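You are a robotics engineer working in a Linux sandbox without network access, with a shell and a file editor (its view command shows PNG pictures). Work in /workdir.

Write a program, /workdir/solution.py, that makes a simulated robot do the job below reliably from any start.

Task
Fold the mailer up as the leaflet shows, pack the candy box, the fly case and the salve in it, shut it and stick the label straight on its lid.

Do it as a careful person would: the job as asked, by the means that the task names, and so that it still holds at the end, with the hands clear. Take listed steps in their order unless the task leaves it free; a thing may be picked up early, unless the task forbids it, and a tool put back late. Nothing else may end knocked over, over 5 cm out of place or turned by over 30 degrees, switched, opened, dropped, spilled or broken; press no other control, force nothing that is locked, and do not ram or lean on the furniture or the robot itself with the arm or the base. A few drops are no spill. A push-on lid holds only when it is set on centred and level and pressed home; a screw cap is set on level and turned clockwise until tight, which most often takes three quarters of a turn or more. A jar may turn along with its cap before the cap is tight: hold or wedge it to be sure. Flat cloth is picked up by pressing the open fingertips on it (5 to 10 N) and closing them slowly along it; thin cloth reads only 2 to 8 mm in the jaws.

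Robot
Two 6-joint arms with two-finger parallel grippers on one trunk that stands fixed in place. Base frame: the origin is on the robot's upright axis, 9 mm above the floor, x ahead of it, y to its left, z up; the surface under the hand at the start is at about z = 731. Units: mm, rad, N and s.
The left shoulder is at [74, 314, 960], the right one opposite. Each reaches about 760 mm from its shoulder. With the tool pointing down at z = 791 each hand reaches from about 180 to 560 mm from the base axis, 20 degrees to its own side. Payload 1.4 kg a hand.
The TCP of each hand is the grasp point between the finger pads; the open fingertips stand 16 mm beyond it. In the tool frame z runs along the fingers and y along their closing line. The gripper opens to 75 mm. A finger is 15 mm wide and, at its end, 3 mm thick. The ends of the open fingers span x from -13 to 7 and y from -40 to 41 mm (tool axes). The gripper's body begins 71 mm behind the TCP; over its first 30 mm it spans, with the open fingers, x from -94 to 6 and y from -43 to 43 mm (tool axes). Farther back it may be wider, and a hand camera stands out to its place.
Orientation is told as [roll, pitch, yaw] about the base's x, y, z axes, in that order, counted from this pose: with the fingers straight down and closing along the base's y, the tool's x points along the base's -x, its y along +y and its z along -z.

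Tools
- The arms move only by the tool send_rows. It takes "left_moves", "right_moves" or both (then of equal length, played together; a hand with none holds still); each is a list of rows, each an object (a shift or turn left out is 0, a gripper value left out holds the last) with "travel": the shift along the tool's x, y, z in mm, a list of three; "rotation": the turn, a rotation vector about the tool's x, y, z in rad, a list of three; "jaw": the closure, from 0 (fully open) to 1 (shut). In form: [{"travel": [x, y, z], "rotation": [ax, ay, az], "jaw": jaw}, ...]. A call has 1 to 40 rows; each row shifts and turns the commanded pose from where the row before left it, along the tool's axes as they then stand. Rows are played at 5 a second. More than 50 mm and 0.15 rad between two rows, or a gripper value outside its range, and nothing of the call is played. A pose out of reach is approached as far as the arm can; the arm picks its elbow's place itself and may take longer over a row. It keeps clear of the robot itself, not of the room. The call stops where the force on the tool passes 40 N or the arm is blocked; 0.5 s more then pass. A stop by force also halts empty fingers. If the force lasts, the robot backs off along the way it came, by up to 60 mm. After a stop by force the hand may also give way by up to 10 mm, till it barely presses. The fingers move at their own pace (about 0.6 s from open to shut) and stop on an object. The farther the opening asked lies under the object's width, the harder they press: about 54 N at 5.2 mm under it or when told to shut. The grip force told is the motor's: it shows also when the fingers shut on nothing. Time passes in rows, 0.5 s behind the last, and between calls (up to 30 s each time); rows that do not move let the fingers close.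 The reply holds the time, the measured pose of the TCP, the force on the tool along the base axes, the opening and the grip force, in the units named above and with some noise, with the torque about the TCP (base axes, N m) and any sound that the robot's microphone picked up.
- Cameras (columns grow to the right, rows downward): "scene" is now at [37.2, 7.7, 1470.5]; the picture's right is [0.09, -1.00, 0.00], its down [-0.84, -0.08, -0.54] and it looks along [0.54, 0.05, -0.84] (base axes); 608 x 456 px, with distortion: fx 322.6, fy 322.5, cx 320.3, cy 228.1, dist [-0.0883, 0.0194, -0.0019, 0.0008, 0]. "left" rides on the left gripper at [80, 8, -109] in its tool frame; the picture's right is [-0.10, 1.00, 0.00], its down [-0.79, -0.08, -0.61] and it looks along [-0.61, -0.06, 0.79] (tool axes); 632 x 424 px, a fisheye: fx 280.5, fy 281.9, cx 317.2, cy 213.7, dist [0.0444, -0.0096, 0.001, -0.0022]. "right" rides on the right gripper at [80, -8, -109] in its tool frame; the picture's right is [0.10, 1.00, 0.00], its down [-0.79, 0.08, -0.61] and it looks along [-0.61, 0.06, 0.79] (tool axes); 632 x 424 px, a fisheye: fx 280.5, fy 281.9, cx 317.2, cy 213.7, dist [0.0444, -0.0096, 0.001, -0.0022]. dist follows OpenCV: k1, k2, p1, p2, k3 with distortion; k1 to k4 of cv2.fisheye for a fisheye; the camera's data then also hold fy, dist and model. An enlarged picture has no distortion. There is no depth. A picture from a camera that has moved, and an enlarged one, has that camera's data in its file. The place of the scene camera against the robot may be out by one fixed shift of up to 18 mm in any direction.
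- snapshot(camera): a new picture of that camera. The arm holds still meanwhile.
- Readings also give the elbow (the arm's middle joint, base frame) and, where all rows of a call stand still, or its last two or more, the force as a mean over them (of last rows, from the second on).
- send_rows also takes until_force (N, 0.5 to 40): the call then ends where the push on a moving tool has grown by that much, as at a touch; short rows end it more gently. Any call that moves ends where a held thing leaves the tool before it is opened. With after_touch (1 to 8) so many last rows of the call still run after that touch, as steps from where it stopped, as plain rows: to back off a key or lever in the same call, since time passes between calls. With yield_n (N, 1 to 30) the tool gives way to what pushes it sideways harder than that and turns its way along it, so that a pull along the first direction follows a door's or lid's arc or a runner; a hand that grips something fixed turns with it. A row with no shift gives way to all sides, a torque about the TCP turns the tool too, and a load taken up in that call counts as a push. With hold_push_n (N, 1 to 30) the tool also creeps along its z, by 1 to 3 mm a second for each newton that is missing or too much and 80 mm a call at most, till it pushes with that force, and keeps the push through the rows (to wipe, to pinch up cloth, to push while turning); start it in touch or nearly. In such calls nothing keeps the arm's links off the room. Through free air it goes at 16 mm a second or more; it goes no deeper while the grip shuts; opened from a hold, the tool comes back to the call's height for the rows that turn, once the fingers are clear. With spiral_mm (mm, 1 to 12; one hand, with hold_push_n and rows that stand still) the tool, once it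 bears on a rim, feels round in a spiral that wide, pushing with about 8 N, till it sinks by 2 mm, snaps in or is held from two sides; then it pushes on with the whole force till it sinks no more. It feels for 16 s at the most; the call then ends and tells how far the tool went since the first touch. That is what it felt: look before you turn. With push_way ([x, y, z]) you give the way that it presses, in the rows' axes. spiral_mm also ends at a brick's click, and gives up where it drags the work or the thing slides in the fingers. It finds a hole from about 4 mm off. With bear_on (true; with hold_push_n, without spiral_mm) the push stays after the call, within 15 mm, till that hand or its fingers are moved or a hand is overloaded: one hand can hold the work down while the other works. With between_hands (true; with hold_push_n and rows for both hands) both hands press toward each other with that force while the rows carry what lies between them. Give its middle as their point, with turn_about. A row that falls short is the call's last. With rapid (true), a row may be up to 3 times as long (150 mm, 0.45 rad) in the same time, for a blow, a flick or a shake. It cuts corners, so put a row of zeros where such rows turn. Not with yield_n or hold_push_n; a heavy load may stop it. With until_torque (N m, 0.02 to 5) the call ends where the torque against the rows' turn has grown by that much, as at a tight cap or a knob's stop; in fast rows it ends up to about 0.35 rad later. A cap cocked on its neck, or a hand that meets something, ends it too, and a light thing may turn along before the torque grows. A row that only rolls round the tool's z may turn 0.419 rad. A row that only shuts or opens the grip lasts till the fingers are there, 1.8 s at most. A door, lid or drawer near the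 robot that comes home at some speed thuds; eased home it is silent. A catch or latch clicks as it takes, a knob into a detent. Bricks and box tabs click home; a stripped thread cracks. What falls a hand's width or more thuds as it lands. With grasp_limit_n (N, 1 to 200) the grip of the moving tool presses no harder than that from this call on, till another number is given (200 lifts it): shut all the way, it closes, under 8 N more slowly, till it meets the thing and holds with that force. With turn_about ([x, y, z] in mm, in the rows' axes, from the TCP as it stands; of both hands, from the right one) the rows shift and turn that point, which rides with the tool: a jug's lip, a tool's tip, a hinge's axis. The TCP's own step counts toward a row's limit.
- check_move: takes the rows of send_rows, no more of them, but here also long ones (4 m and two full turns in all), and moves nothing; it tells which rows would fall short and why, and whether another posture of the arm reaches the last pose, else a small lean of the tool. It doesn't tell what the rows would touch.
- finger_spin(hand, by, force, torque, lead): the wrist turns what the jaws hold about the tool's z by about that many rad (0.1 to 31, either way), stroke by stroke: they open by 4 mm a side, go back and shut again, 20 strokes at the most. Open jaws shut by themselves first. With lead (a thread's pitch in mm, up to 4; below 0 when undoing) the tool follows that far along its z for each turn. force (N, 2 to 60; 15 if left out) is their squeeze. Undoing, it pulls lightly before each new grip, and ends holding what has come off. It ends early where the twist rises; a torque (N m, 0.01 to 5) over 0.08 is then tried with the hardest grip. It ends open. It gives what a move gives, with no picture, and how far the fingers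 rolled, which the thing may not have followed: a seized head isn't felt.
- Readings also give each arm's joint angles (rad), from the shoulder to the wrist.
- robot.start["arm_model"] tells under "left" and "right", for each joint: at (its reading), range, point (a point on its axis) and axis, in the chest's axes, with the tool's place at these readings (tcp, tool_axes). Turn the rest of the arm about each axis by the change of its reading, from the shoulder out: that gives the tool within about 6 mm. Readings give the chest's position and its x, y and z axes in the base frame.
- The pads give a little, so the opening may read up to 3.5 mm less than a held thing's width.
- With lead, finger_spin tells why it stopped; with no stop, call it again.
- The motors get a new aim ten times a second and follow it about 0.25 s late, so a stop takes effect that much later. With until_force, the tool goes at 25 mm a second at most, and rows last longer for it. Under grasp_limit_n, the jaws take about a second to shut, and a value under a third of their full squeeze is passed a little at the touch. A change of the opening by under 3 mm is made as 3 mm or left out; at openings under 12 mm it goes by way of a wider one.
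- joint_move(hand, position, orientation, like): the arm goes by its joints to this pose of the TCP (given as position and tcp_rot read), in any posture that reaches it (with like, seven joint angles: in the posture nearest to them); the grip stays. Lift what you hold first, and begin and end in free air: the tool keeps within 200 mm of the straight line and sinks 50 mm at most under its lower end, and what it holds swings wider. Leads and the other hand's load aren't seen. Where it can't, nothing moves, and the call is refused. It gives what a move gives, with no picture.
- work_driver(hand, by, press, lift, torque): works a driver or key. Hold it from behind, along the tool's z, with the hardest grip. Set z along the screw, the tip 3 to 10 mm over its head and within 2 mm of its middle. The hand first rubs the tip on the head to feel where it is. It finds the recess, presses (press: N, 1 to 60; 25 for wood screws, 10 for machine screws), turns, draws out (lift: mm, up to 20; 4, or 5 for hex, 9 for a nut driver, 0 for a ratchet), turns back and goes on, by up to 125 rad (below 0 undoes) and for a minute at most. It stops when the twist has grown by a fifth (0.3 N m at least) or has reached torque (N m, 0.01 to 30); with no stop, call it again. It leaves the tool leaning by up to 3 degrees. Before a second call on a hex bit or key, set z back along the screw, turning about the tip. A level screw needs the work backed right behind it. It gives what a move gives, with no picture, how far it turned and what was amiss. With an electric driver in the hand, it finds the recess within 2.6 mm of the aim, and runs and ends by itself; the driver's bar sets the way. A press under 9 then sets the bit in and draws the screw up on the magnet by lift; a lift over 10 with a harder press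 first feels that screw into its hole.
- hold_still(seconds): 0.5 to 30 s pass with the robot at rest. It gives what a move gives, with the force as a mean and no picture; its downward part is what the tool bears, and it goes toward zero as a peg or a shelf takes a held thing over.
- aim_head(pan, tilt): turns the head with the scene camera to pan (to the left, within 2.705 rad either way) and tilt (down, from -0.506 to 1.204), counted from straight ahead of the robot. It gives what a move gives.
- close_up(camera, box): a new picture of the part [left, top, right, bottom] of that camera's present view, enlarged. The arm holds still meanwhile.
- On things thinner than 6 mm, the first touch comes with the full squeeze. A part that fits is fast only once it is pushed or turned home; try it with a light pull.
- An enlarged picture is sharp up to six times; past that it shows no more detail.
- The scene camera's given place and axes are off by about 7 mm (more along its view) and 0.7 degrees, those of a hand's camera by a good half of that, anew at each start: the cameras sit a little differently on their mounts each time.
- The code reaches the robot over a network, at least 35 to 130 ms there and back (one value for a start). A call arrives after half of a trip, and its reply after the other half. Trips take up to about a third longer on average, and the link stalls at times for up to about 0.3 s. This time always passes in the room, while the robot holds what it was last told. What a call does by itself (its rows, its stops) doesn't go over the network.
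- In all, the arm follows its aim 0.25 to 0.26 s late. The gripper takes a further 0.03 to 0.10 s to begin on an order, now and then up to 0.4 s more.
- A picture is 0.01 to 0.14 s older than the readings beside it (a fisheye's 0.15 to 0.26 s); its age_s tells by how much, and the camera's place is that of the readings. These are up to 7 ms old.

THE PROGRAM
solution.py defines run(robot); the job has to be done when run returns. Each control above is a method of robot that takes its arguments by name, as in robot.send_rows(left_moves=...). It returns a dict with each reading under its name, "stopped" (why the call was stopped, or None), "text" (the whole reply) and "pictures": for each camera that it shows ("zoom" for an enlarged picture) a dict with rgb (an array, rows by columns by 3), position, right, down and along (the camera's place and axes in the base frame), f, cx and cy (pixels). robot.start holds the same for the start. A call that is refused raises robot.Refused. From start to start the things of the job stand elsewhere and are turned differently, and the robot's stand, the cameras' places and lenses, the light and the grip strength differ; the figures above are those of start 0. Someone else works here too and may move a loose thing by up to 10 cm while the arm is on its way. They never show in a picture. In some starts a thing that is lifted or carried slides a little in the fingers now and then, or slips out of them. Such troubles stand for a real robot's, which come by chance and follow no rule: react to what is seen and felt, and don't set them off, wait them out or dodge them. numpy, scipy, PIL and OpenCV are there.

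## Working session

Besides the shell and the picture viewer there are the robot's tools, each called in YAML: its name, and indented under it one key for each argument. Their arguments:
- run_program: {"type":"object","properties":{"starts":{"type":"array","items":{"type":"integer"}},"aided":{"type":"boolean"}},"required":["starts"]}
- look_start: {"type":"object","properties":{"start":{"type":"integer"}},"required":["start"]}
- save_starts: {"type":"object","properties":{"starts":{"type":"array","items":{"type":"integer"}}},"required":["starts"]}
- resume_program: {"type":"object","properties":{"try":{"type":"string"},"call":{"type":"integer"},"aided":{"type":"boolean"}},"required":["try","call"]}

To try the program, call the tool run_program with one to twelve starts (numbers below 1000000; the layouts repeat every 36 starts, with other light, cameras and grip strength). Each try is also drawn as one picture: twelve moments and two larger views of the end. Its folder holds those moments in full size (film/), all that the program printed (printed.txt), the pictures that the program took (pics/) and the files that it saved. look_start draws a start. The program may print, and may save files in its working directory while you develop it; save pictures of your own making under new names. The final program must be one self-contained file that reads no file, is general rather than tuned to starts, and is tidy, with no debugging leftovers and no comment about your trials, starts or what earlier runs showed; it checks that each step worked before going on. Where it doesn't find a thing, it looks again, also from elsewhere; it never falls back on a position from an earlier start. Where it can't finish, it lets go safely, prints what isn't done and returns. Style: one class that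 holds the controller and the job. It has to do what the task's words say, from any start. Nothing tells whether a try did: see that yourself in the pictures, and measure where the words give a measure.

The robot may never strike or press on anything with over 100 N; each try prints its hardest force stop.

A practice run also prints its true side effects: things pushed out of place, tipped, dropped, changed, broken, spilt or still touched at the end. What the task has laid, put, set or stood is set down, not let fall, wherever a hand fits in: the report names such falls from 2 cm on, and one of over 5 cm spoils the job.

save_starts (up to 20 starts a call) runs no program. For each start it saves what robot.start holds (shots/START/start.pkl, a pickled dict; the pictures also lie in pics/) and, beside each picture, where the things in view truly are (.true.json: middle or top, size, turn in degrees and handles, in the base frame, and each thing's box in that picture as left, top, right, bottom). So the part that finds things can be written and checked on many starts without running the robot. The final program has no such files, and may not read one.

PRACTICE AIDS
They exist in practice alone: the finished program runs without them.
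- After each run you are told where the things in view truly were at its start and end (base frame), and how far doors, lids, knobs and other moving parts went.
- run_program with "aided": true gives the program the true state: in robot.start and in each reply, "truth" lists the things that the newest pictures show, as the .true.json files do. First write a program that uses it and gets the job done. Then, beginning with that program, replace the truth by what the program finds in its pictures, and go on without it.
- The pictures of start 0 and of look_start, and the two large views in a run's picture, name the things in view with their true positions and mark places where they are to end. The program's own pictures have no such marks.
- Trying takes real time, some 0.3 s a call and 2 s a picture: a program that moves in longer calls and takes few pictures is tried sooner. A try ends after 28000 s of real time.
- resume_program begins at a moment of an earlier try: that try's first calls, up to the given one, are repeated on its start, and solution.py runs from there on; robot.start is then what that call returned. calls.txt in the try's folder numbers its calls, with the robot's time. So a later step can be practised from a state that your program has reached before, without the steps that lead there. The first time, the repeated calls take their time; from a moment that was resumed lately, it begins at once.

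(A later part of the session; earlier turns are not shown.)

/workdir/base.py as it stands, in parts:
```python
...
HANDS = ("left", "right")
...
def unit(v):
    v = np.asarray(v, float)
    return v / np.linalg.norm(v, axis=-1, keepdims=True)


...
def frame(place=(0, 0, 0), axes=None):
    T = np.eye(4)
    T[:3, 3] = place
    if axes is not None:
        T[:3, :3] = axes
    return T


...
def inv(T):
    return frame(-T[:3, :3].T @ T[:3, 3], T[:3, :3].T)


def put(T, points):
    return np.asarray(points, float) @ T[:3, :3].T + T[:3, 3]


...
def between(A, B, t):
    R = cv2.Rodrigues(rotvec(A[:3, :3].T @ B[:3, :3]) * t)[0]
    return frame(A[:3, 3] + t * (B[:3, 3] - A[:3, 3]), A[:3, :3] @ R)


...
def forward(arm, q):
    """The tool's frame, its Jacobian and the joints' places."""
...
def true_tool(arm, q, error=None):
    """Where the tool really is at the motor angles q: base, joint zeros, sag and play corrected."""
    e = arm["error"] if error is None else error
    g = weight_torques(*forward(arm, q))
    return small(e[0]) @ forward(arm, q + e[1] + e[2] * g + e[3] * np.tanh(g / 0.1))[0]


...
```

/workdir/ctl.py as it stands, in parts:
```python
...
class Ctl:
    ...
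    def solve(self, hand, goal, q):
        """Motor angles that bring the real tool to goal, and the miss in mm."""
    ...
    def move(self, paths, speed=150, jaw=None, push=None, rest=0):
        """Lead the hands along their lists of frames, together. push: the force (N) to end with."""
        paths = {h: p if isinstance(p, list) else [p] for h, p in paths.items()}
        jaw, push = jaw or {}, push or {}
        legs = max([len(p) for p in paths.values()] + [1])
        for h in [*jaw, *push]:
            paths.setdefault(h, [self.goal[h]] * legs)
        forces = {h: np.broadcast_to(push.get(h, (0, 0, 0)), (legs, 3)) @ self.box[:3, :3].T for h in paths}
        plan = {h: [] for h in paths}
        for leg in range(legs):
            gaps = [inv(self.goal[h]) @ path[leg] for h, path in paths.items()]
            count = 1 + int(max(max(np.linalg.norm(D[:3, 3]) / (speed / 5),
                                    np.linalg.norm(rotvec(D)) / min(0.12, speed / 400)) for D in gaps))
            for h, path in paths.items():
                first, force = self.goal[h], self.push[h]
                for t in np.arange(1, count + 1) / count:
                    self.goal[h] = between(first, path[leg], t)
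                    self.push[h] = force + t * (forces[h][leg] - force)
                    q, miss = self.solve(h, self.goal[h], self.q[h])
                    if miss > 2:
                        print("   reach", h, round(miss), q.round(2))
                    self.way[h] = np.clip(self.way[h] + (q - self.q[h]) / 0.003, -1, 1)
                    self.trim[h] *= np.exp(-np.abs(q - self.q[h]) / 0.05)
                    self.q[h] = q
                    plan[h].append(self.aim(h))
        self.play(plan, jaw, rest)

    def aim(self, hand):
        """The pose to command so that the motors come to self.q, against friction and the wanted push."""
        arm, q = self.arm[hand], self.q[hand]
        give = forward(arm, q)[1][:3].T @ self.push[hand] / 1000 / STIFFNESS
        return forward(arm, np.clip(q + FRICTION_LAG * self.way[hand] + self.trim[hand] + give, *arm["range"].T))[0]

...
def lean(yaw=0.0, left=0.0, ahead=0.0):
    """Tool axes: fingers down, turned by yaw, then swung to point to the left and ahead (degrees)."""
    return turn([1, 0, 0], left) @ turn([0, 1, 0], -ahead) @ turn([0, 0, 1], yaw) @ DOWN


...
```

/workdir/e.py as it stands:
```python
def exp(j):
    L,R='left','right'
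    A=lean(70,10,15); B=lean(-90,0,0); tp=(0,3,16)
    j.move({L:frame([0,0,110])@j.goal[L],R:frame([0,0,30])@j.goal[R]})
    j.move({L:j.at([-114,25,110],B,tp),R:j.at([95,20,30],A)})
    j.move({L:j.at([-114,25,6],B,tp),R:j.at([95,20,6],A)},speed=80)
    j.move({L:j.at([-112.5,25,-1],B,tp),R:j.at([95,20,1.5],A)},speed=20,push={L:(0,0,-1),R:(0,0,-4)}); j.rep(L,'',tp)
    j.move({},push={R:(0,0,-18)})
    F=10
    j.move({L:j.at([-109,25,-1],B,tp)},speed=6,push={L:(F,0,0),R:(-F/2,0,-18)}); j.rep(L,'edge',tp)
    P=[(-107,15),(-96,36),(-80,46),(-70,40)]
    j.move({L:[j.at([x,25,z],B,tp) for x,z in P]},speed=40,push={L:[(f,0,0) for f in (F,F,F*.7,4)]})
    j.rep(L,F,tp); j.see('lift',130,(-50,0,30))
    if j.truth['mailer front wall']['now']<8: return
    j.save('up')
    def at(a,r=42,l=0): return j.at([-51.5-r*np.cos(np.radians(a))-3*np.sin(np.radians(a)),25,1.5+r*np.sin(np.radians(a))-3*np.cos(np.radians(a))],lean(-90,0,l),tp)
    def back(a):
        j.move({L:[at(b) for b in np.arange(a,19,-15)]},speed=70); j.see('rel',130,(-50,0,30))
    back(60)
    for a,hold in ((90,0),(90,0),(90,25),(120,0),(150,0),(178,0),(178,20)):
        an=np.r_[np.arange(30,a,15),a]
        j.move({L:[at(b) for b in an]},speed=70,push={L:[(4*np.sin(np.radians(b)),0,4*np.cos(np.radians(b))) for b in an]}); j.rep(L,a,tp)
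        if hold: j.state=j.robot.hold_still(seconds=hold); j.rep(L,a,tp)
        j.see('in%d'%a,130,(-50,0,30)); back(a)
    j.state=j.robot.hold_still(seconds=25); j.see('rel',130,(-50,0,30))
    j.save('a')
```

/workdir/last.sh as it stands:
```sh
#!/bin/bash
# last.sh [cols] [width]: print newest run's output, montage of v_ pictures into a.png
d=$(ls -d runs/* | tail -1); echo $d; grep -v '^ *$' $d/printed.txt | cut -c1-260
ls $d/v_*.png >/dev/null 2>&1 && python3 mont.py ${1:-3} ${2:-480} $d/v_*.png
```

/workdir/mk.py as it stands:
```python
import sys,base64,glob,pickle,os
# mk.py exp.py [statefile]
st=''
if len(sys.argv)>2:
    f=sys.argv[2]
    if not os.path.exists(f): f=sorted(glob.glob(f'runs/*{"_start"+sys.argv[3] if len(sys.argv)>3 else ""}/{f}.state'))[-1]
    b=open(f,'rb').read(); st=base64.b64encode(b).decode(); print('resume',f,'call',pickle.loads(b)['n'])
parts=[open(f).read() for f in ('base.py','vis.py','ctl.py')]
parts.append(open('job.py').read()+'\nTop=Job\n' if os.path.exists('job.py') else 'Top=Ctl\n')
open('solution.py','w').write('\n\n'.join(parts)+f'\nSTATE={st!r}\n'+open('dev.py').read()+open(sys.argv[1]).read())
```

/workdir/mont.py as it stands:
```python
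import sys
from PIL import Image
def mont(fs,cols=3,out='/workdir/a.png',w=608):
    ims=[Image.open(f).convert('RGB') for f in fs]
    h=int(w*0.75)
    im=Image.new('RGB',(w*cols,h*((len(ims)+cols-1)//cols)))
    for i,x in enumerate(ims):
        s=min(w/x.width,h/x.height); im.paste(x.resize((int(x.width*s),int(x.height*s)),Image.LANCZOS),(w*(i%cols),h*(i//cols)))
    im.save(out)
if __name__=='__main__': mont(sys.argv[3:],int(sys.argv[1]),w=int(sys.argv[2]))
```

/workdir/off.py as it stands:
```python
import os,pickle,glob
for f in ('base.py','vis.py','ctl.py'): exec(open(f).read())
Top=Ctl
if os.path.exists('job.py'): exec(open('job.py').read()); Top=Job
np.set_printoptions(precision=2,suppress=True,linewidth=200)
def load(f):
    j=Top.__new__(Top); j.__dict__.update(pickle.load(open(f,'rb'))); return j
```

View /workdir/a.png

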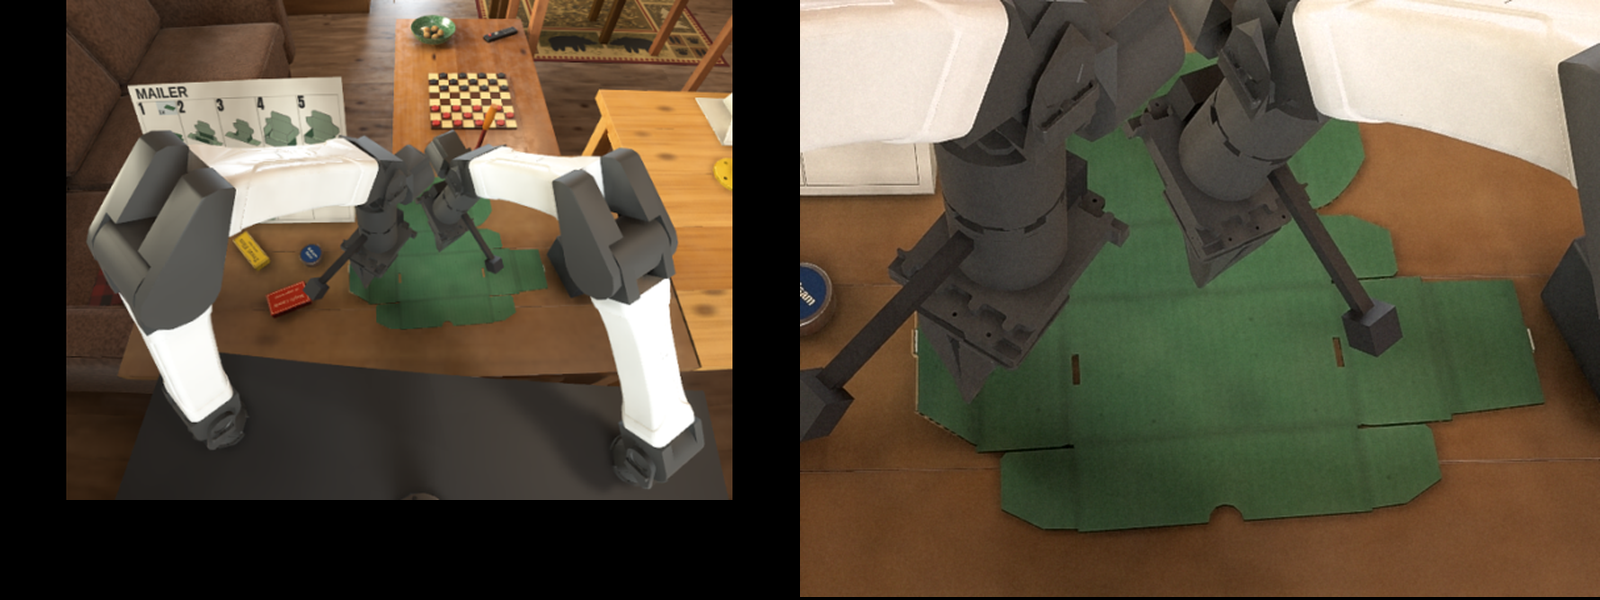

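```bash
cd /workdir
cat >> base.py <<'E'


def string(a, b, radius, count):
    return np.c_[np.linspace(a, b, count), np.full(count, radius)]


HAND_BALLS = np.vstack([string([-44, 0, -100], [-44, 0, -166], 33, 4), string([-10, 0, -118], [65, 0, -118], 8, 6),
                        [[86, 0, -118, 20]], string([-3, 0, 8], [-8, 0, -60], 9, 6), string([-3, 0, 8], [-78, 0, -62], 9, 8)]
                       + [string([x, -33, -78], [x, 33, -78], 13, 4) for x in (-4, -30, -58, -84)])


def arm_balls(arm, q):
    """Balls (x, y, z, radius) that fill the hand, the wrist and the forearm."""
    T, J, points = forward(arm, q)
    hub = put(T, [-44, 0, -166])
    out = unit(points[4] - hub)
    balls = np.vstack([np.c_[put(T, HAND_BALLS[:, :3]), HAND_BALLS[:, 3]], string(points[2], points[3], 45, 7),
                       string(hub + 40 * out, hub + 72 * out, 36, 2), string(points[3], hub + 40 * out, 38, 3)])
    balls[:, :3] = put(true_tool(arm, q) @ inv(T), balls[:, :3])
    return balls


def ball_gap(a, b):
    return float((np.linalg.norm(a[:, None, :3] - b[None, :, :3], axis=2) - a[:, None, 3] - b[None, :, 3]).min())
E
python - <<'E'
import re
s=open('/workdir/ctl.py').read()
s=s.replace("""                    plan[h].append(self.aim(h))
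""","""                    plan[h].append(self.aim(h))
                gap = min(gap, ball_gap(*[arm_balls(self.arm[h], self.q[h]) for h in HANDS]))
        if gap < 12:
            print("   gap", round(gap))
""").replace("""        plan = {h: [] for h in paths}
""","""        plan, gap = {h: [] for h in paths}, 99
""")
open('/workdir/ctl.py','w').write(s)
E
cat > dry.py <<'E'
# dry.py e.py state : run exp offline, no robot (reach and gap warnings)
import sys
exec(open('off.py').read())
class T9(dict):
    def __missing__(s,k): return {'now':50}
class Dry(Top):
    truth=T9()
    def play(s,plan,jaw,rest=0,**k): s.rows=getattr(s,'rows',0)+len(next(iter(plan.values())))+3
    def rep(s,h,tag='',*a): print('  ',tag,h,s.q[h],'gap %.0f'%ball_gap(*[arm_balls(s.arm[h], s.q[h]) for h in HANDS]))
    def see(s,tag,*a): print('[%s]'%tag)
    def cam(s,*a): pass
    def save(s,*a): pass
    def settle(s,*a,**k): pass
    def tool(s,h): return s.goal[h]
    def retrue(s,*a): pass
class Rb:
    def __getattr__(s,k): return lambda **kw: j.state
Top=Dry
j=load(sys.argv[2]); j.robot=Rb()
exec(open(sys.argv[1]).read()); exp(j); print('time',j.rows/5)
E
python dry.py e.py runs/014_start1/a.state | head -5
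python - <<'E'
exec(open('/workdir/off.py').read())
j=load('runs/014_start1/a.state')
L,R=HANDS
A=lean(70,10,15); B=lean(-90,0,0); tp=(0,3,16)
g={L:frame([0,0,110])@j.goal[L],R:frame([0,0,30])@j.goal[R]}; e={L:j.at([-114,25,110],B,tp),R:j.at([95,20,30],A)}
for i in range(15):
    for h in HANDS: j.q[h]=j.solve(h,between(g[h],e[h],i/14),j.q[h])[0]
    print(i,round(ball_gap(*[arm_balls(j.arm[h], j.q[h]) for h in HANDS])),end='; ')
E
sed -i 's/A=lean(70,10,15); B=lean(-90,0,0); tp=(0,3,16)/A=lean(70,35,10); B=lean(-90,-28,0); tp=(5,3,16)/; s/lean(-90,0,l)/B/' e.py; python dry.py e.py runs/014_start1/a.state
```

```text
   gap -39
   gap -3
   gap -2
    left [ 1.04  0.73  1.71  0.64  1.54 -0.41] gap -2
   gap -2
0 194; 1 162; 2 132; 3 104; 4 81; 5 55; 6 26; 7 1; 8 -14; 9 -31; 10 -38; 11 -47; 12 -46; 13 -42; 14 -39;     left [ 0.94  0.44  2.27 -0.07  1.33 -0.45] gap 62
   edge left [ 0.93  0.45  2.26 -0.06  1.32 -0.46] gap 60
   10 left [ 0.83  0.38  2.12  0.16  1.28 -0.56] gap 27
[lift]
time 12.6
```

```bash
cd /workdir && sed -i "s/^j=load(sys.argv\[2\]);/j=load(sys.argv[2]); j.truth=T9();/" dry.py && python dry.py e.py runs/014_start1/a.state | tail -22; python mk.py e.py runs/014_start1/a.state
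```

```text
   120 left [ 0.74  0.46  2.01  0.22  1.25 -0.64] gap 11
[in120]
   gap 11
[rel]
   gap 5
   150 left [ 0.71  0.52  1.98  0.2   1.23 -0.67] gap 5
[in150]
   gap 5
[rel]
   gap 5
   178 left [ 0.69  0.59  1.97  0.15  1.23 -0.69] gap 7
[in178]
   gap 5
[rel]
   gap 5
   178 left [ 0.69  0.59  1.97  0.15  1.23 -0.69] gap 7
   178 left [ 0.69  0.59  1.97  0.15  1.23 -0.69] gap 7
[in178]
   gap 5
[rel]
[rel]
time 43.4
resume runs/014_start1/a.state call 104
```

```bash
cd /workdir && sed -i 's/\[95,20,/[115,10,/g' e.py && python dry.py e.py runs/014_start1/a.state | grep -E "^   (gap|reach)"; python mk.py e.py runs/014_start1/a.state
```

```text
resume runs/014_start1/a.state call 104
```

resume_program:
  try: "014_start1"
  call: 104
  aided: true

```text
start 1: the program ran to its end; ended at 151 s after 8 calls; force stops 0; side effects: gift mailer lid is still touched; gift mailer front is still touched; picture: runs/016_start1/film.png
truly, at the start (base frame, mm): mailer middle [334.0, -14.0, 750.0], turned -82.0 degrees; candy box middle [303.0, 291.0, 757.0], turned 119.0 degrees; mailer inside top [338.0, -13.0, 752.0], turned -82.0 degrees; fly case middle [405.0, 400.0, 757.0], turned 48.0 degrees; salve middle [405.0, 266.0, 757.0], turned -130.0 degrees; label middle [383.0, -327.0, 824.0], turned -67.0 degrees; mailer front wall middle [255.0, -25.0, 750.0], turned to 0.0 degrees (shut 90.0, open 0.0); mailer left inner wall middle [307.0, 170.0, 750.0], turned to -0.0 degrees (shut 90.0, open 0.0); mailer right front ear middle [272.0, -137.0, 750.0], turned to -0.0 degrees (shut 90.0, open 0.0); mailer left wall top middle [312.0, 139.0, 750.0], turned to -0.0 degrees (shut 90.0, open 0.0); mailer right outer wall middle [352.0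, -135.0, 750.0], turned to -0.0 degrees (shut 90.0, open 0.0); mailer left outer wall middle [317.0, 107.0, 750.0], turned to -0.0 degrees (shut 90.0, open 0.0); mailer right wall top middle [356.0, -167.0, 750.0], turned to -0.0 degrees (shut 90.0, open 0.0); mailer left front ear middle [240.0, 86.0, 750.0], turned to -0.0 degrees (shut 90.0, open 0.0); mailer left back ear middle [396.0, 109.0, 750.0], turned to 0.0 degrees (shut 90.0, open 0.0); mailer back wall middle [414.0, -2.0, 750.0], turned to -0.0 degrees (shut 90.0, open 0.0)
truly, at the end (base frame, mm): mailer middle [386.0, -10.0, 761.0], turned -81.0 degrees; candy box middle [303.0, 291.0, 757.0], turned 119.0 degrees; mailer inside top [390.0, -10.0, 762.0], turned -81.0 degrees; fly case middle [405.0, 400.0, 757.0], turned 48.0 degrees; salve middle [405.0, 266.0, 757.0], turned -130.0 degrees; mailer back wall middle [465.0, 2.0, 752.0], turned to 5.9 degrees (shut 90.0, open 0.0); mailer front wall middle [308.0, -23.0, 775.0], turned to 3.6 degrees (shut 90.0, open 0.0); mailer lid middle [543.0, 15.0, 750.0], turned to 2.8 degrees (shut 90.0, open 0.0); mailer left front ear middle [292.0, 88.0, 774.0], turned to 0.0 degrees (shut 90.0, open 0.0); mailer left lid wing middle [527.0, 116.0, 750.0], turned to 0.2 degrees (shut 90.0, open 0.0); mailer left back ear middle [446.0, 113.0, 752.0], turned to 0.0 degrees (shut 90.0, open 0.0); mailer right lid wing middle [560.0, -87.0, 750.0], turned to 0.1 degrees (shut 90.0, open 0.0); mailer right back ear middle [481.0, -109.0, 752.0], turned to 0.0 degrees (shut 90.0, open 0.0); mailer tuck flap middle [617.0, 26.0, 750.0], turned to 0.0 degrees (shut 90.0, open 0.0); mailer left outer wall middle [367.0, 111.0, 761.0], turned to 0.2 degrees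 (shut 90.0, open 0.0); mailer right front ear middle [327.0, -134.0, 774.0], turned to 0.0 degrees (shut 90.0, open 0.0)
truly, parts that move: mailer front wall turns from 90 (shut) to 0 (open) degrees: 0 at the start, 0 to 3.6 on the way, 3.6 at the end; mailer left inner wall turns from 90 (shut) to 0 (open) degrees: -0 at the start, -0 to 5.8 on the way, 5.8 at the end; mailer right front ear turns from 90 (shut) to 0 (open) degrees: -0 at the start, -0 to -0 on the way, 0 at the end; mailer left wall top turns from 90 (shut) to 0 (open) degrees: -0 at the start, -0 to 54.7 on the way, 54.7 at the end; mailer right outer wall turns from 90 (shut) to 0 (open) degrees: -0 at the start, -0 to -0 on the way, 0 at the end; mailer left outer wall turns from 90 (shut) to 0 (open) degrees: -0 at the start, -0 to 0.2 on the way, 0.2 at the end; mailer right wall top turns from 90 (shut) to 0 (open) degrees: -0 at the start, -0 to -0 on the way, -0 at the end; mailer left front ear turns from 90 (shut) to 0 (open) degrees: -0 at the start, -0 to -0 on the way, 0 at the end
```

```bash
cd /workdir && ./last.sh 5 320
```

```text
runs/016_start1
    left tip [-114.9   26.1    0.4] goal [-112.5   25.    -1. ] F [-2.7  2.  10. ] w 0.0 dq [ 12. -14. -40.  57.  18.  12.]
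   edge left tip [-102.3   27.2    1. ] goal [-109.   25.   -1.] F [-13.    2.9   7.4] w 0.0 dq [  48.    0.    7.  144. -104.   45.]
   10 left tip [-99.5  27.3  31. ] goal [-70.  25.  40.] F [-11.   -0.6   0.3] w 0.0 dq [  51.   22.    5.  127. -113.   54.]
[lift] t=151 [386.0, -10.0, 761.0] -81.0 9 F=4 B=6 lid=3
```

View /workdir/a.png

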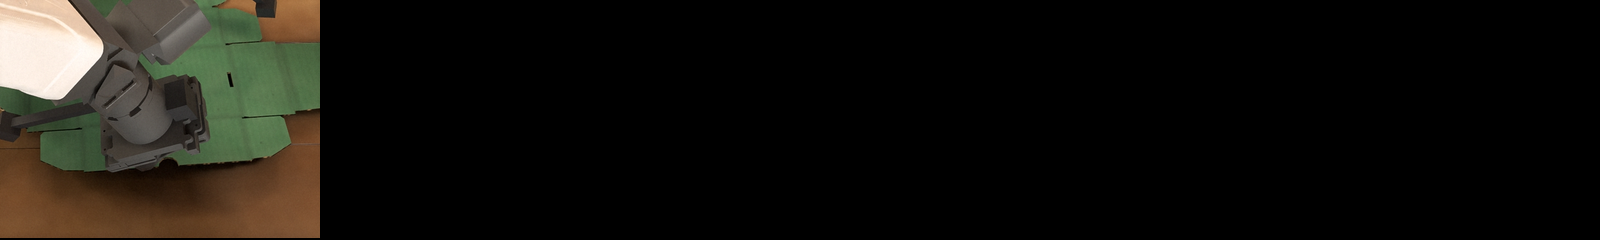

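```bash
cd /workdir && python - <<'E'
s=open('e.py').read()
s=s.replace("P=[(-107,15),(-96,36),(-80,46),(-70,40)]","P=[(-107,15),(-100,50),(-85,54),(-65,48)]").replace("(F,F,F*.7,4)]})","(F,F,14,10)],R:(-F/2,0,-18)})")
s=s.replace("(4*np.sin","(6*np.sin").replace(",4*np.cos(np.radians(b))",",6*np.cos(np.radians(b))")
open('e.py','w').write(s)
E
python mk.py e.py runs/014_start1/a.state
```

```text
resume runs/014_start1/a.state call 104
```

resume_program:
  try: "014_start1"
  call: 104
  aided: true

```text
start 1: the program ran to its end; ended at 152 s after 8 calls; force stops 0; side effects: gift mailer front is still touched; gift mailer back is still touched; gift mailer lid is still touched; picture: runs/017_start1/film.png
truly, at the start (base frame, mm): mailer middle [334.0, -14.0, 750.0], turned -82.0 degrees; candy box middle [303.0, 291.0, 757.0], turned 119.0 degrees; mailer inside top [338.0, -13.0, 752.0], turned -82.0 degrees; fly case middle [405.0, 400.0, 757.0], turned 48.0 degrees; salve middle [405.0, 266.0, 757.0], turned -130.0 degrees; label middle [383.0, -327.0, 824.0], turned -67.0 degrees; mailer front wall middle [255.0, -25.0, 750.0], turned to 0.0 degrees (shut 90.0, open 0.0); mailer left inner wall middle [307.0, 170.0, 750.0], turned to -0.0 degrees (shut 90.0, open 0.0); mailer right front ear middle [272.0, -137.0, 750.0], turned to -0.0 degrees (shut 90.0, open 0.0); mailer left wall top middle [312.0, 139.0, 750.0], turned to -0.0 degrees (shut 90.0, open 0.0); mailer right outer wall middle [352.0, -135.0, 750.0], turned to -0.0 degrees (shut 90.0, open 0.0); mailer left outer wall middle [317.0, 107.0, 750.0], turned to -0.0 degrees (shut 90.0, open 0.0); mailer right wall top middle [356.0, -167.0, 750.0], turned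 to -0.0 degrees (shut 90.0, open 0.0); mailer left front ear middle [240.0, 86.0, 750.0], turned to -0.0 degrees (shut 90.0, open 0.0); mailer left back ear middle [396.0, 109.0, 750.0], turned to 0.0 degrees (shut 90.0, open 0.0); mailer back wall middle [414.0, -2.0, 750.0], turned to -0.0 degrees (shut 90.0, open 0.0)
truly, at the end (base frame, mm): mailer middle [388.0, -9.0, 762.0], turned -81.0 degrees; candy box middle [303.0, 291.0, 757.0], turned 119.0 degrees; mailer inside top [392.0, -9.0, 763.0], turned -81.0 degrees; fly case middle [405.0, 400.0, 757.0], turned 48.0 degrees; salve middle [405.0, 266.0, 757.0], turned -130.0 degrees; mailer back wall middle [466.0, 3.0, 751.0], turned to 9.2 degrees (shut 90.0, open 0.0); mailer front wall middle [311.0, -21.0, 781.0], turned to 7.2 degrees (shut 90.0, open 0.0); mailer lid middle [544.0, 15.0, 750.0], turned to 1.9 degrees (shut 90.0, open 0.0); mailer left front ear middle [294.0, 90.0, 781.0], turned to 0.0 degrees (shut 90.0, open 0.0); mailer left lid wing middle [529.0, 117.0, 750.0], turned to 0.2 degrees (shut 90.0, open 0.0); mailer left back ear middle [447.0, 114.0, 751.0], turned to 0.2 degrees (shut 90.0, open 0.0); mailer right lid wing middle [560.0, -87.0, 750.0], turned to 0.1 degrees (shut 90.0, open 0.0); mailer right back ear middle [482.0, -108.0, 751.0], turned to 0.0 degrees (shut 90.0, open 0.0); mailer tuck flap middle [618.0, 27.0, 750.0], turned to 0.0 degrees (shut 90.0, open 0.0); mailer left outer wall middle [369.0, 112.0, 762.0], turned to 0.2 degrees (shut 90.0, open 0.0); mailer right front ear middle [329.0, -132.0, 781.0], turned to 0.0 degrees (shut 90.0, open 0.0)
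truly, parts that move: mailer front wall turns from 90 (shut) to 0 (open) degrees: 0 at the start, 0 to 7.2 on the way, 7.2 at the end; mailer left inner wall turns from 90 (shut) to 0 (open) degrees: -0 at the start, -0 to 5.8 on the way, 5.8 at the end; mailer right front ear turns from 90 (shut) to 0 (open) degrees: -0 at the start, -0 to -0 on the way, 0 at the end; mailer left wall top turns from 90 (shut) to 0 (open) degrees: -0 at the start, -0 to 54.7 on the way, 54.7 at the end; mailer right outer wall turns from 90 (shut) to 0 (open) degrees: -0 at the start, -0 to -0 on the way, 0 at the end; mailer left outer wall turns from 90 (shut) to 0 (open) degrees: -0 at the start, -0 to 0.2 on the way, 0.2 at the end; mailer right wall top turns from 90 (shut) to 0 (open) degrees: -0 at the start, -0 to -0 on the way, -0 at the end; mailer left front ear turns from 90 (shut) to 0 (open) degrees: -0 at the start, -0 to -0 on the way, 0 at the end
```

```bash
cd /workdir && ./last.sh 5 320
```

```text
runs/017_start1
    left tip [-114.5   26.5    0.4] goal [-112.5   25.    -1. ] F [-2.1  1.8 12.6] w 0.0 dq [ 10. -13. -42.  61.  17.  12.]
   edge left tip [-101.7   27.1    1.1] goal [-109.   25.   -1.] F [-13.6   3.1   6.6] w 0.0 dq [  46.    1.    6.  144. -105.   44.]
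   10 left tip [-93.6  29.1  40.3] goal [-65.  25.  48.] F [-16.4   0.6   2.4] w 0.0 dq [  74.   19.   28.  190. -192.   78.]
[lift] t=152 [388.0, -9.0, 762.0] -81.0 11 F=7 B=9 lid=2
```

View /workdir/a.png

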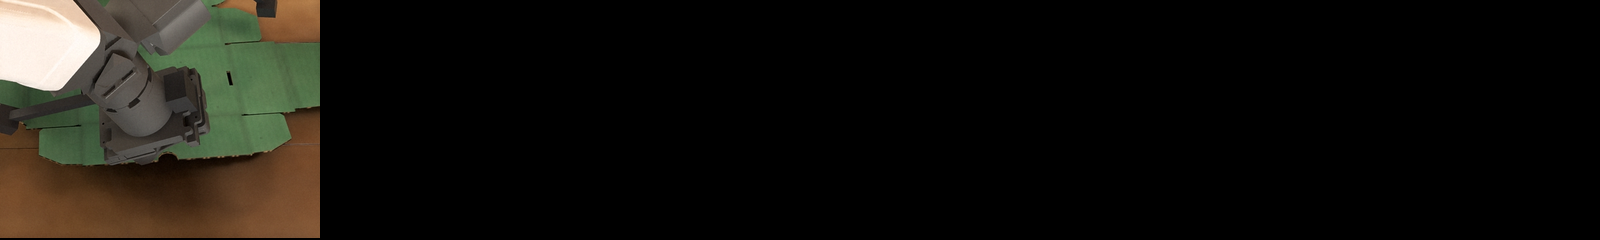

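```bash
cd /workdir && cat > e.py <<'E'
def exp(j):
    L,R='left','right'
    A=lean(70,40,0); B=lean(-90,-30,0); tp=(5,3,16); Y=40; H=(25,-15)
    d=lambda f,z=0:(f,-0.35*f,z)
    j.move({L:frame([0,0,110])@j.goal[L],R:frame([0,0,30])@j.goal[R]})
    j.move({L:j.at([-114,Y,110],B,tp),R:j.at([*H,30],A)})
    j.move({L:j.at([-114,Y,6],B,tp),R:j.at([*H,6],A)},speed=80)
    j.move({L:j.at([-112.5,Y,0],B,tp),R:j.at([*H,1.5],A)},speed=20,push={L:(0,0,-1),R:(0,0,-4)}); j.rep(L,'',tp)
    j.move({},push={R:(0,0,-18)})
    F=12
    j.move({L:j.at([-109,Y,0],B,tp)},speed=6,push={L:d(F),R:d(-F/2,-18)}); j.rep(L,'edge',tp)
    P=[(-107,15),(-96,36),(-80,46),(-72,42)]
    j.move({L:[j.at([x,Y,z],B,tp) for x,z in P]},speed=40,push={L:[d(f) for f in (F,F,F*.8,7)],R:d(-F/2,-18)})
    j.rep(L,F,tp); j.see('lift',130,(-50,0,30))
    if j.truth['mailer front wall']['now']<8: return
    j.save('up')
    def at(a,r=42,l=0): return j.at([-51.5-r*np.cos(np.radians(a))-3*np.sin(np.radians(a)),Y,1.5+r*np.sin(np.radians(a))-3*np.cos(np.radians(a))],B,tp)
    def back(a):
        j.move({L:[at(b) for b in np.arange(a,9,-15)]},speed=70); j.see('rel',130,(-50,0,30))
    back(60)
    for a,hold in ((90,0),(90,0),(90,25),(120,0),(150,0),(178,0),(178,20)):
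        an=np.r_[np.arange(30,a,15),a]
        j.move({L:[at(b) for b in an]},speed=70,push={L:[d(7*np.sin(np.radians(b)),7*np.cos(np.radians(b))) for b in an]}); j.rep(L,a,tp)
        if hold: j.state=j.robot.hold_still(seconds=hold); j.rep(L,a,tp)
        j.see('in%d'%a,130,(-50,0,30)); back(a)
    j.state=j.robot.hold_still(seconds=25); j.see('rel',130,(-50,0,30))
    j.save('a')
E
python dry.py e.py runs/014_start1/a.state | grep -E "^   (gap|reach)"; python mk.py e.py runs/014_start1/a.state
```

```text
   gap 1
   gap 1
   gap -10
   gap -10
   gap -10
   gap -10
resume runs/014_start1/a.state call 104
```

resume_program:
  try: "014_start1"
  call: 104
  aided: true

```text
start 1: the program ran to its end; ended at 151 s after 8 calls; force stops 0; side effects: gift mailer is still touched; picture: runs/018_start1/film.png
truly, at the start (base frame, mm): mailer middle [334.0, -14.0, 750.0], turned -82.0 degrees; candy box middle [303.0, 291.0, 757.0], turned 119.0 degrees; mailer inside top [338.0, -13.0, 752.0], turned -82.0 degrees; fly case middle [405.0, 400.0, 757.0], turned 48.0 degrees; salve middle [405.0, 266.0, 757.0], turned -130.0 degrees; label middle [383.0, -327.0, 824.0], turned -67.0 degrees; mailer front wall middle [255.0, -25.0, 750.0], turned to 0.0 degrees (shut 90.0, open 0.0); mailer left inner wall middle [307.0, 170.0, 750.0], turned to -0.0 degrees (shut 90.0, open 0.0); mailer right front ear middle [272.0, -137.0, 750.0], turned to -0.0 degrees (shut 90.0, open 0.0); mailer left wall top middle [312.0, 139.0, 750.0], turned to -0.0 degrees (shut 90.0, open 0.0); mailer right outer wall middle [352.0, -135.0, 750.0], turned to -0.0 degrees (shut 90.0, open 0.0); mailer left outer wall middle [317.0, 107.0, 750.0], turned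 to -0.0 degrees (shut 90.0, open 0.0); mailer right wall top middle [356.0, -167.0, 750.0], turned to -0.0 degrees (shut 90.0, open 0.0); mailer left front ear middle [240.0, 86.0, 750.0], turned to -0.0 degrees (shut 90.0, open 0.0); mailer left back ear middle [396.0, 109.0, 750.0], turned to 0.0 degrees (shut 90.0, open 0.0); mailer back wall middle [414.0, -2.0, 750.0], turned to -0.0 degrees (shut 90.0, open 0.0)
truly, at the end (base frame, mm): mailer middle [387.0, -10.0, 750.0], turned -81.0 degrees; candy box middle [303.0, 291.0, 757.0], turned 119.0 degrees; mailer inside top [391.0, -10.0, 752.0], turned -81.0 degrees; fly case middle [405.0, 400.0, 757.0], turned 48.0 degrees; salve middle [405.0, 266.0, 757.0], turned -130.0 degrees; label middle [383.0, -327.0, 824.0], turned -67.0 degrees; mailer back wall middle [467.0, 2.0, 750.0], turned to 0.0 degrees (shut 90.0, open 0.0); mailer front wall middle [308.0, -22.0, 750.0], turned to 0.0 degrees (shut 90.0, open 0.0); mailer right outer wall middle [406.0, -132.0, 750.0], turned to 0.1 degrees (shut 90.0, open 0.0); mailer right back ear middle [482.0, -110.0, 750.0], turned to 0.0 degrees (shut 90.0, open 0.0); mailer right wall top middle [411.0, -163.0, 750.0], turned to -0.0 degrees (shut 90.0, open 0.0); mailer left front ear middle [292.0, 89.0, 750.0], turned to 0.0 degrees (shut 90.0, open 0.0); mailer left outer wall middle [369.0, 111.0, 750.0], turned to 0.2 degrees (shut 90.0, open 0.0); mailer right front ear middle [326.0, -133.0, 750.0], turned to 0.0 degrees (shut 90.0, open 0.0); mailer lid middle [545.0, 14.0, 750.0], turned to -0.0 degrees (shut 90.0, open 0.0); mailer left back ear middle [449.0, 113.0, 750.0], turned to 0.0 degrees (shut 90.0, open 0.0)
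truly, parts that move: mailer front wall turns from 90 (shut) to 0 (open) degrees: 0 at the start, 0 to 0 on the way, 0 at the end; mailer left inner wall turns from 90 (shut) to 0 (open) degrees: -0 at the start, -0 to 5.8 on the way, 5.8 at the end; mailer right front ear turns from 90 (shut) to 0 (open) degrees: -0 at the start, -0 to -0 on the way, 0 at the end; mailer left wall top turns from 90 (shut) to 0 (open) degrees: -0 at the start, -0 to 54.7 on the way, 54.7 at the end; mailer right outer wall turns from 90 (shut) to 0 (open) degrees: -0 at the start, -0 to 0.1 on the way, 0.1 at the end; mailer left outer wall turns from 90 (shut) to 0 (open) degrees: -0 at the start, -0 to 0.2 on the way, 0.2 at the end; mailer right wall top turns from 90 (shut) to 0 (open) degrees: -0 at the start, -0 to -0 on the way, -0 at the end; mailer left front ear turns from 90 (shut) to 0 (open) degrees: -0 at the start, -0 to -0 on the way, 0 at the end
```

```bash
cd /workdir && ./last.sh 5 320
```

```text
runs/018_start1
    left tip [-114.6   42.1    0.4] goal [-112.5   40.     0. ] F [-3.2  3.4 11.6] w 0.0 dq [ 12. -15. -35.  52.  21.  13.]
   edge left tip [-99.8  39.1   2.5] goal [-109.   40.    0.] F [-15.4   8.9   8.4] w 0.0 dq [ 48.  12.  35. 236. -96.  51.]
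   12 left tip [-20.1   8.1  64.2] goal [-72.  40.  42.] F [-2.5  2.   0.9] w 0.0 dq [ 17.  16. -21.   5.  33.   4.]
[lift] t=151 [387.0, -10.0, 750.0] -81.0 0 
```

```bash
cd /workdir && cat > e.py <<'E'
def exp(j):
    L,R='left','right'
    A=lean(70,42,-5); tp=(5,3,16); Y=40; H=(35,-20)
    d=lambda f,z=0:(f,-0.15*f,z)
    j.move({L:frame([0,0,110])@j.goal[L],R:frame([0,0,30])@j.goal[R]})
    j.move({L:j.at([-114,Y,110],lean(-90,-30,0),tp),R:j.at([*H,30],A)})
    j.move({R:j.at([*H,6],A)},speed=80)
    j.move({R:j.at([*H,1.5],A)},speed=20,push={R:(0,0,-4)})
    j.move({},push={R:d(-4,-20)})
    F=10
    def edge(B,F):
        j.move({L:j.at([-115,Y,20],B,tp)})
        j.move({L:j.at([-114,Y,6],B,tp)},speed=60)
        j.move({L:j.at([-112.5,Y,0],B,tp)},speed=20,push={L:(0,0,-1)})
        j.move({L:j.at([-109,Y,0],B,tp)},speed=6,push={L:d(F,-1)}); j.rep(L,'edge',tp)
    ok=[]
    for side,to in ((-30,0),(-30,12),(-30,24),(-30,36),(-15,0),(-15,12),(-15,24)):
        B=lean(-90,side,to); edge(B,F)
        j.move({L:j.at([-109,Y,10],B,tp)},speed=30,push={L:d(F)}); j.rep(L,(side,to),tp); j.see('t',60,(-90,30,20))
        ok.append((j.truth['mailer front wall']['now']>3,side==-30,-abs(to-13),side,to))
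        j.move({L:j.at([-112,Y,3],B,tp)},speed=30)
    print(ok); B=lean(-90,*max(ok)[3:]); F=13; edge(B,F)
    P=[(-107,15),(-96,36),(-80,46),(-72,42)]
    j.move({L:[j.at([x,Y,z],B,tp) for x,z in P]},speed=40,push={L:[d(f) for f in (F,F,F*.8,7)]})
    j.rep(L,F,tp); j.see('lift',130,(-50,0,30))
    if j.truth['mailer front wall']['now']<8: return
    j.save('up'); B=lean(-90,-36,10); Y=50
    def at(a,r=42,l=0): return j.at([-51.5-r*np.cos(np.radians(a))-3*np.sin(np.radians(a)),Y,1.5+r*np.sin(np.radians(a))-3*np.cos(np.radians(a))],B,tp)
    def back(a):
        j.move({L:[at(b) for b in np.arange(a,9,-15)]},speed=70); j.see('rel',130,(-50,0,30))
    back(60)
    for a,hold in ((90,0),(90,0),(90,25),(120,0),(150,0),(178,0),(178,20)):
        an=np.r_[np.arange(30,a,15),a]
        j.move({L:[at(b) for b in an]},speed=70,push={L:[d(7*np.sin(np.radians(b)),7*np.cos(np.radians(b))) for b in an]}); j.rep(L,a,tp)
        if hold: j.state=j.robot.hold_still(seconds=hold); j.rep(L,a,tp)
        j.see('in%d'%a,130,(-50,0,30)); back(a)
    j.state=j.robot.hold_still(seconds=25); j.see('rel',130,(-50,0,30))
    j.save('a')
E
python dry.py e.py runs/014_start1/a.state | grep -E "^   (gap|reach)"; python mk.py e.py runs/014_start1/a.state
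```

```text
resume runs/014_start1/a.state call 104
```

resume_program:
  try: "014_start1"
  call: 104
  aided: true

```text
start 1: the program ran to its end; ended at 172 s after 31 calls; force stops 1, the hardest at 51 N; side effects: none; picture: runs/019_start1/film.png
truly, at the start (base frame, mm): mailer middle [334.0, -14.0, 750.0], turned -82.0 degrees; candy box middle [303.0, 291.0, 757.0], turned 119.0 degrees; mailer inside top [338.0, -13.0, 752.0], turned -82.0 degrees; fly case middle [405.0, 400.0, 757.0], turned 48.0 degrees; salve middle [405.0, 266.0, 757.0], turned -130.0 degrees; label middle [383.0, -327.0, 824.0], turned -67.0 degrees; mailer front wall middle [255.0, -25.0, 750.0], turned to 0.0 degrees (shut 90.0, open 0.0); mailer left inner wall middle [307.0, 170.0, 750.0], turned to -0.0 degrees (shut 90.0, open 0.0); mailer right front ear middle [272.0, -137.0, 750.0], turned to -0.0 degrees (shut 90.0, open 0.0); mailer left wall top middle [312.0, 139.0, 750.0], turned to -0.0 degrees (shut 90.0, open 0.0); mailer right outer wall middle [352.0, -135.0, 750.0], turned to -0.0 degrees (shut 90.0, open 0.0); mailer left outer wall middle [317.0, 107.0, 750.0], turned to -0.0 degrees (shut 90.0, open 0.0); mailer right wall top middle [356.0, -167.0, 750.0], turned to -0.0 degrees (shut 90.0, open 0.0); mailer left front ear middle [240.0, 86.0, 750.0], turned to -0.0 degrees (shut 90.0, open 0.0); mailer left back ear middle [396.0, 109.0, 750.0], turned to 0.0 degrees (shut 90.0, open 0.0); mailer back wall middle [414.0, -2.0, 750.0], turned to -0.0 degrees (shut 90.0, open 0.0)
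truly, at the end (base frame, mm): mailer middle [395.0, -8.0, 750.0], turned -83.0 degrees; candy box middle [303.0, 291.0, 757.0], turned 119.0 degrees; mailer inside top [399.0, -8.0, 752.0], turned -83.0 degrees; fly case middle [405.0, 400.0, 757.0], turned 48.0 degrees; salve middle [405.0, 266.0, 757.0], turned -130.0 degrees; label middle [383.0, -327.0, 824.0], turned -67.0 degrees; mailer front wall middle [315.0, -18.0, 750.0], turned to 0.0 degrees (shut 90.0, open 0.0); mailer back wall middle [475.0, 2.0, 750.0], turned to -0.0 degrees (shut 90.0, open 0.0); mailer left front ear middle [302.0, 93.0, 750.0], turned to 0.0 degrees (shut 90.0, open 0.0); mailer right back ear middle [487.0, -110.0, 750.0], turned to 0.0 degrees (shut 90.0, open 0.0); mailer right outer wall middle [410.0, -130.0, 750.0], turned to -0.0 degrees (shut 90.0, open 0.0); mailer right wall top middle [414.0, -162.0, 750.0], turned to 0.0 degrees (shut 90.0, open 0.0); mailer lid middle [553.0, 12.0, 750.0], turned to 0.0 degrees (shut 90.0, open 0.0); mailer right front ear middle [330.0, -130.0, 750.0], turned to 0.1 degrees (shut 90.0, open 0.0); mailer left outer wall middle [379.0, 113.0, 750.0], turned to 0.0 degrees (shut 90.0, open 0.0); mailer right lid wing middle [566.0, -90.0, 750.0], turned to 0.0 degrees (shut 90.0, open 0.0)
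truly, parts that move: mailer front wall turns from 90 (shut) to 0 (open) degrees: 0 at the start, 0 to 1 on the way, 0 at the end; mailer left inner wall turns from 90 (shut) to 0 (open) degrees: -0 at the start, -0 to 5.8 on the way, 5.8 at the end; mailer right front ear turns from 90 (shut) to 0 (open) degrees: -0 at the start, -0 to 0.1 on the way, 0.1 at the end; mailer left wall top turns from 90 (shut) to 0 (open) degrees: -0 at the start, -0 to 54.7 on the way, 54.7 at the end; mailer right outer wall turns from 90 (shut) to 0 (open) degrees: -0 at the start, -0 to 0.1 on the way, -0 at the end; mailer left outer wall turns from 90 (shut) to 0 (open) degrees: -0 at the start, -0 to 0.2 on the way, 0 at the end; mailer right wall top turns from 90 (shut) to 0 (open) degrees: -0 at the start, -0 to -0 on the way, 0 at the end; mailer left front ear turns from 90 (shut) to 0 (open) degrees: -0 at the start, -0 to -0 on the way, 0 at the end
```

```bash
cd /workdir && ./last.sh 5 320
```

```text
runs/019_start1
   edge left tip [-100.6   41.6    1.1] goal [-109.   40.    0.] F [-13.2   5.4  11.3] w 0.0 dq [ 44.   4.   8. 168. -87.  46.]
   (-30, 0) left tip [-100.3   41.2    3.9] goal [-109.   40.   10.] F [-7.3 -1.  -2.6] w 0.0 dq [ 42.  61.  12. 148. -87.  46.]
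[t] t=152 [387.0, -10.0, 750.0] -81.0 0 F=1
   edge left tip [-100.2   41.7    2.6] goal [-109.   40.    0.] F [-12.4   5.   10.1] w 0.0 dq [ 44.  -1.   5. 150. -80.  39.]
   (-30, 12) left tip [-99.6  41.1   5.3] goal [-109.   40.   10.] F [-7.9  0.4 -2.6] w 0.0 dq [ 40.  61.   4. 128. -89.  36.]
[t] t=159 [388.0, -11.0, 750.0] -81.0 0 F=1
   edge left tip [-99.8  42.2   3.8] goal [-109.   40.    0.] F [-15.6   6.6  12.9] w 0.0 dq [ 41.  -4.  -2. 116. -70.  29.]
   (-30, 24) left tip [-77.7  38.1  18.5] goal [-109.   40.   10.] F [ 0.   0.8 -2.8] w 0.0 dq [ 10.  53. -12.  60. -22.  15.]
[t] t=166 [389.0, -10.0, 750.0] -82.0 0 
  ! left hand out of reach, approached as far as the arm can: row 1 (row 1: the arm would meet the robot's body; short by 5.0 mm and 0.052 rad)
  ! left hand out of reach, approached as far as the arm can: row 2 (row 2: the arm would meet the robot's body; short by 3.0 mm and 0.0 rad)
  ! left hand out of reach, approached as far as the arm can: row 1 (row 1: the arm would meet the robot's body; short by 6.0 mm and 0.017 rad)
  ! stops so far: 1, the hardest at 51 N
  ! stopped in row 3 (left hand): the force on the tool passed its limit at 51 N (the readings are from after the stop); the commanded pose is now the measured one
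Traceback (most recent call last):
  File "solution.py", line 522, in run
    try: exp(j)
         ~~~^^^
  File "solution.py", line 542, in exp
    B=lean(-90,side,to); edge(B,F)
                         ~~~~^^^^^
  File "solution.py", line 539, in edge
    j.move({L:j.at([-109,Y,0],B,tp)},speed=6,push={L:d(F,-1)}); j.rep(L,'edge',tp)
    ~~~~~~^^^^^^^^^^^^^^^^^^^^^^^^^^^^^^^^^^^^^^^^^^^^^^^^^^^^
  File "solution.py", line 331, in move
    self.play(plan, jaw, rest)
    ~~~~~~~~~^^^^^^^^^^^^^^^^^
  File "solution.py", line 357, in play
    raise Trouble("a move was stopped: %s" % self.state["stopped"])
<run_path>.Trouble: a move was stopped: stopped in row 3 (left hand): the force on the tool passed its limit at 51 N (the readings are from after the stop); the commanded pose is now the measured one
Traceback (most recent call last):
  File "solution.py", line 522, in run
    try: exp(j)
         ~~~^^^
  File "solution.py", line 542, in exp
    B=lean(-90,side,to); edge(B,F)
                         ~~~~^^^^^
  File "solution.py", line 539, in edge
    j.move({L:j.at([-109,Y,0],B,tp)},speed=6,push={L:d(F,-1)}); j.rep(L,'edge',tp)
    ~~~~~~^^^^^^^^^^^^^^^^^^^^^^^^^^^^^^^^^^^^^^^^^^^^^^^^^^^^
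  File "solution.py", line 331, in move
    self.play(plan, jaw, rest)
    ~~~~~~~~~^^^^^^^^^^^^^^^^^
  File "solution.py", line 357, in play
    raise Trouble("a move was stopped: %s" % self.state["stopped"])
<run_path>.Trouble: a move was stopped: stopped in row 3 (left hand): the force on the tool passed its limit at 51 N (the readings are from after the stop); the commanded pose is now the measured one
[err] t=172 [395.0, -8.0, 750.0] -83.0 0 
```

```bash
cd /workdir && python - <<'E'
s=open('e.py').read()
a=s.index("    ok=[]"); b=s.index("    j.save('up')")
s=s[:a]+"""    for side,to,F in ((-30,6,10),(-15,6,10),(-15,0,13)):
        B=lean(-90,side,to); edge(B,F)
        P=[(-108,20),(-98,42),(-84,52),(-72,46)]
        j.move({L:[j.at([x,Y,z],B,tp) for x,z in P]},speed=40,push={L:[d(f) for f in (F+2,F+4,F+2,8)]})
        j.rep(L,F,tp); j.see('lift',130,(-50,0,30))
        if j.truth['mailer front wall']['now']>8: break
    else: return
"""+s[b:]
s=s.replace("-0.15*f","-0.05*f")
open('e.py','w').write(s)
E
python dry.py e.py runs/014_start1/a.state | grep -E "^   (gap|reach)"; python mk.py e.py runs/014_start1/a.state
```

```text
resume runs/014_start1/a.state call 104
```

resume_program:
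  try: "014_start1"
  call: 104
  aided: true

```text
start 1: the program ran to its end; ended at 170 s after 23 calls; force stops 0; side effects: gift mailer is still touched; picture: runs/020_start1/film.png
truly, at the start (base frame, mm): mailer middle [334.0, -14.0, 750.0], turned -82.0 degrees; candy box middle [303.0, 291.0, 757.0], turned 119.0 degrees; mailer inside top [338.0, -13.0, 752.0], turned -82.0 degrees; fly case middle [405.0, 400.0, 757.0], turned 48.0 degrees; salve middle [405.0, 266.0, 757.0], turned -130.0 degrees; label middle [383.0, -327.0, 824.0], turned -67.0 degrees; mailer front wall middle [255.0, -25.0, 750.0], turned to 0.0 degrees (shut 90.0, open 0.0); mailer left inner wall middle [307.0, 170.0, 750.0], turned to -0.0 degrees (shut 90.0, open 0.0); mailer right front ear middle [272.0, -137.0, 750.0], turned to -0.0 degrees (shut 90.0, open 0.0); mailer left wall top middle [312.0, 139.0, 750.0], turned to -0.0 degrees (shut 90.0, open 0.0); mailer right outer wall middle [352.0, -135.0, 750.0], turned to -0.0 degrees (shut 90.0, open 0.0); mailer left outer wall middle [317.0, 107.0, 750.0], turned to -0.0 degrees (shut 90.0, open 0.0); mailer right wall top middle [356.0, -167.0, 750.0], turned to -0.0 degrees (shut 90.0, open 0.0); mailer left front ear middle [240.0, 86.0, 750.0], turned to -0.0 degrees (shut 90.0, open 0.0); mailer left back ear middle [396.0, 109.0, 750.0], turned to 0.0 degrees (shut 90.0, open 0.0); mailer back wall middle [414.0, -2.0, 750.0], turned to -0.0 degrees (shut 90.0, open 0.0)
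truly, at the end (base frame, mm): mailer middle [397.0, -6.0, 750.0], turned -87.0 degrees; candy box middle [303.0, 291.0, 757.0], turned 119.0 degrees; mailer inside top [401.0, -6.0, 752.0], turned -87.0 degrees; fly case middle [405.0, 400.0, 757.0], turned 48.0 degrees; salve middle [405.0, 266.0, 757.0], turned -130.0 degrees; label middle [383.0, -327.0, 824.0], turned -67.0 degrees; mailer back wall middle [477.0, -3.0, 750.0], turned to 0.0 degrees (shut 90.0, open 0.0); mailer front wall middle [316.0, -10.0, 750.0], turned to -0.0 degrees (shut 90.0, open 0.0); mailer right back ear middle [481.0, -115.0, 750.0], turned to 0.1 degrees (shut 90.0, open 0.0); mailer right outer wall middle [402.0, -129.0, 750.0], turned to 0.1 degrees (shut 90.0, open 0.0); mailer left front ear middle [312.0, 102.0, 750.0], turned to 0.1 degrees (shut 90.0, open 0.0); mailer right wall top middle [404.0, -161.0, 750.0], turned to -0.0 degrees (shut 90.0, open 0.0); mailer lid middle [556.0, 1.0, 750.0], turned to -0.0 degrees (shut 90.0, open 0.0); mailer left outer wall middle [391.0, 116.0, 750.0], turned to 0.1 degrees (shut 90.0, open 0.0); mailer right front ear middle [323.0, -122.0, 750.0], turned to 0.0 degrees (shut 90.0, open 0.0); mailer right lid wing middle [561.0, -102.0, 750.0], turned to 0.0 degrees (shut 90.0, open 0.0)
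truly, parts that move: mailer front wall turns from 90 (shut) to 0 (open) degrees: 0 at the start, 0 to 0 on the way, -0 at the end; mailer left inner wall turns from 90 (shut) to 0 (open) degrees: -0 at the start, -0 to 5.8 on the way, 5.8 at the end; mailer right front ear turns from 90 (shut) to 0 (open) degrees: -0 at the start, -0 to -0 on the way, 0 at the end; mailer left wall top turns from 90 (shut) to 0 (open) degrees: -0 at the start, -0 to 54.7 on the way, 54.7 at the end; mailer right outer wall turns from 90 (shut) to 0 (open) degrees: -0 at the start, -0 to 0.1 on the way, 0.1 at the end; mailer left outer wall turns from 90 (shut) to 0 (open) degrees: -0 at the start, -0 to 0.2 on the way, 0.1 at the end; mailer right wall top turns from 90 (shut) to 0 (open) degrees: -0 at the start, -0 to -0 on the way, -0 at the end; mailer left front ear turns from 90 (shut) to 0 (open) degrees: -0 at the start, -0 to 0.1 on the way, 0.1 at the end
```

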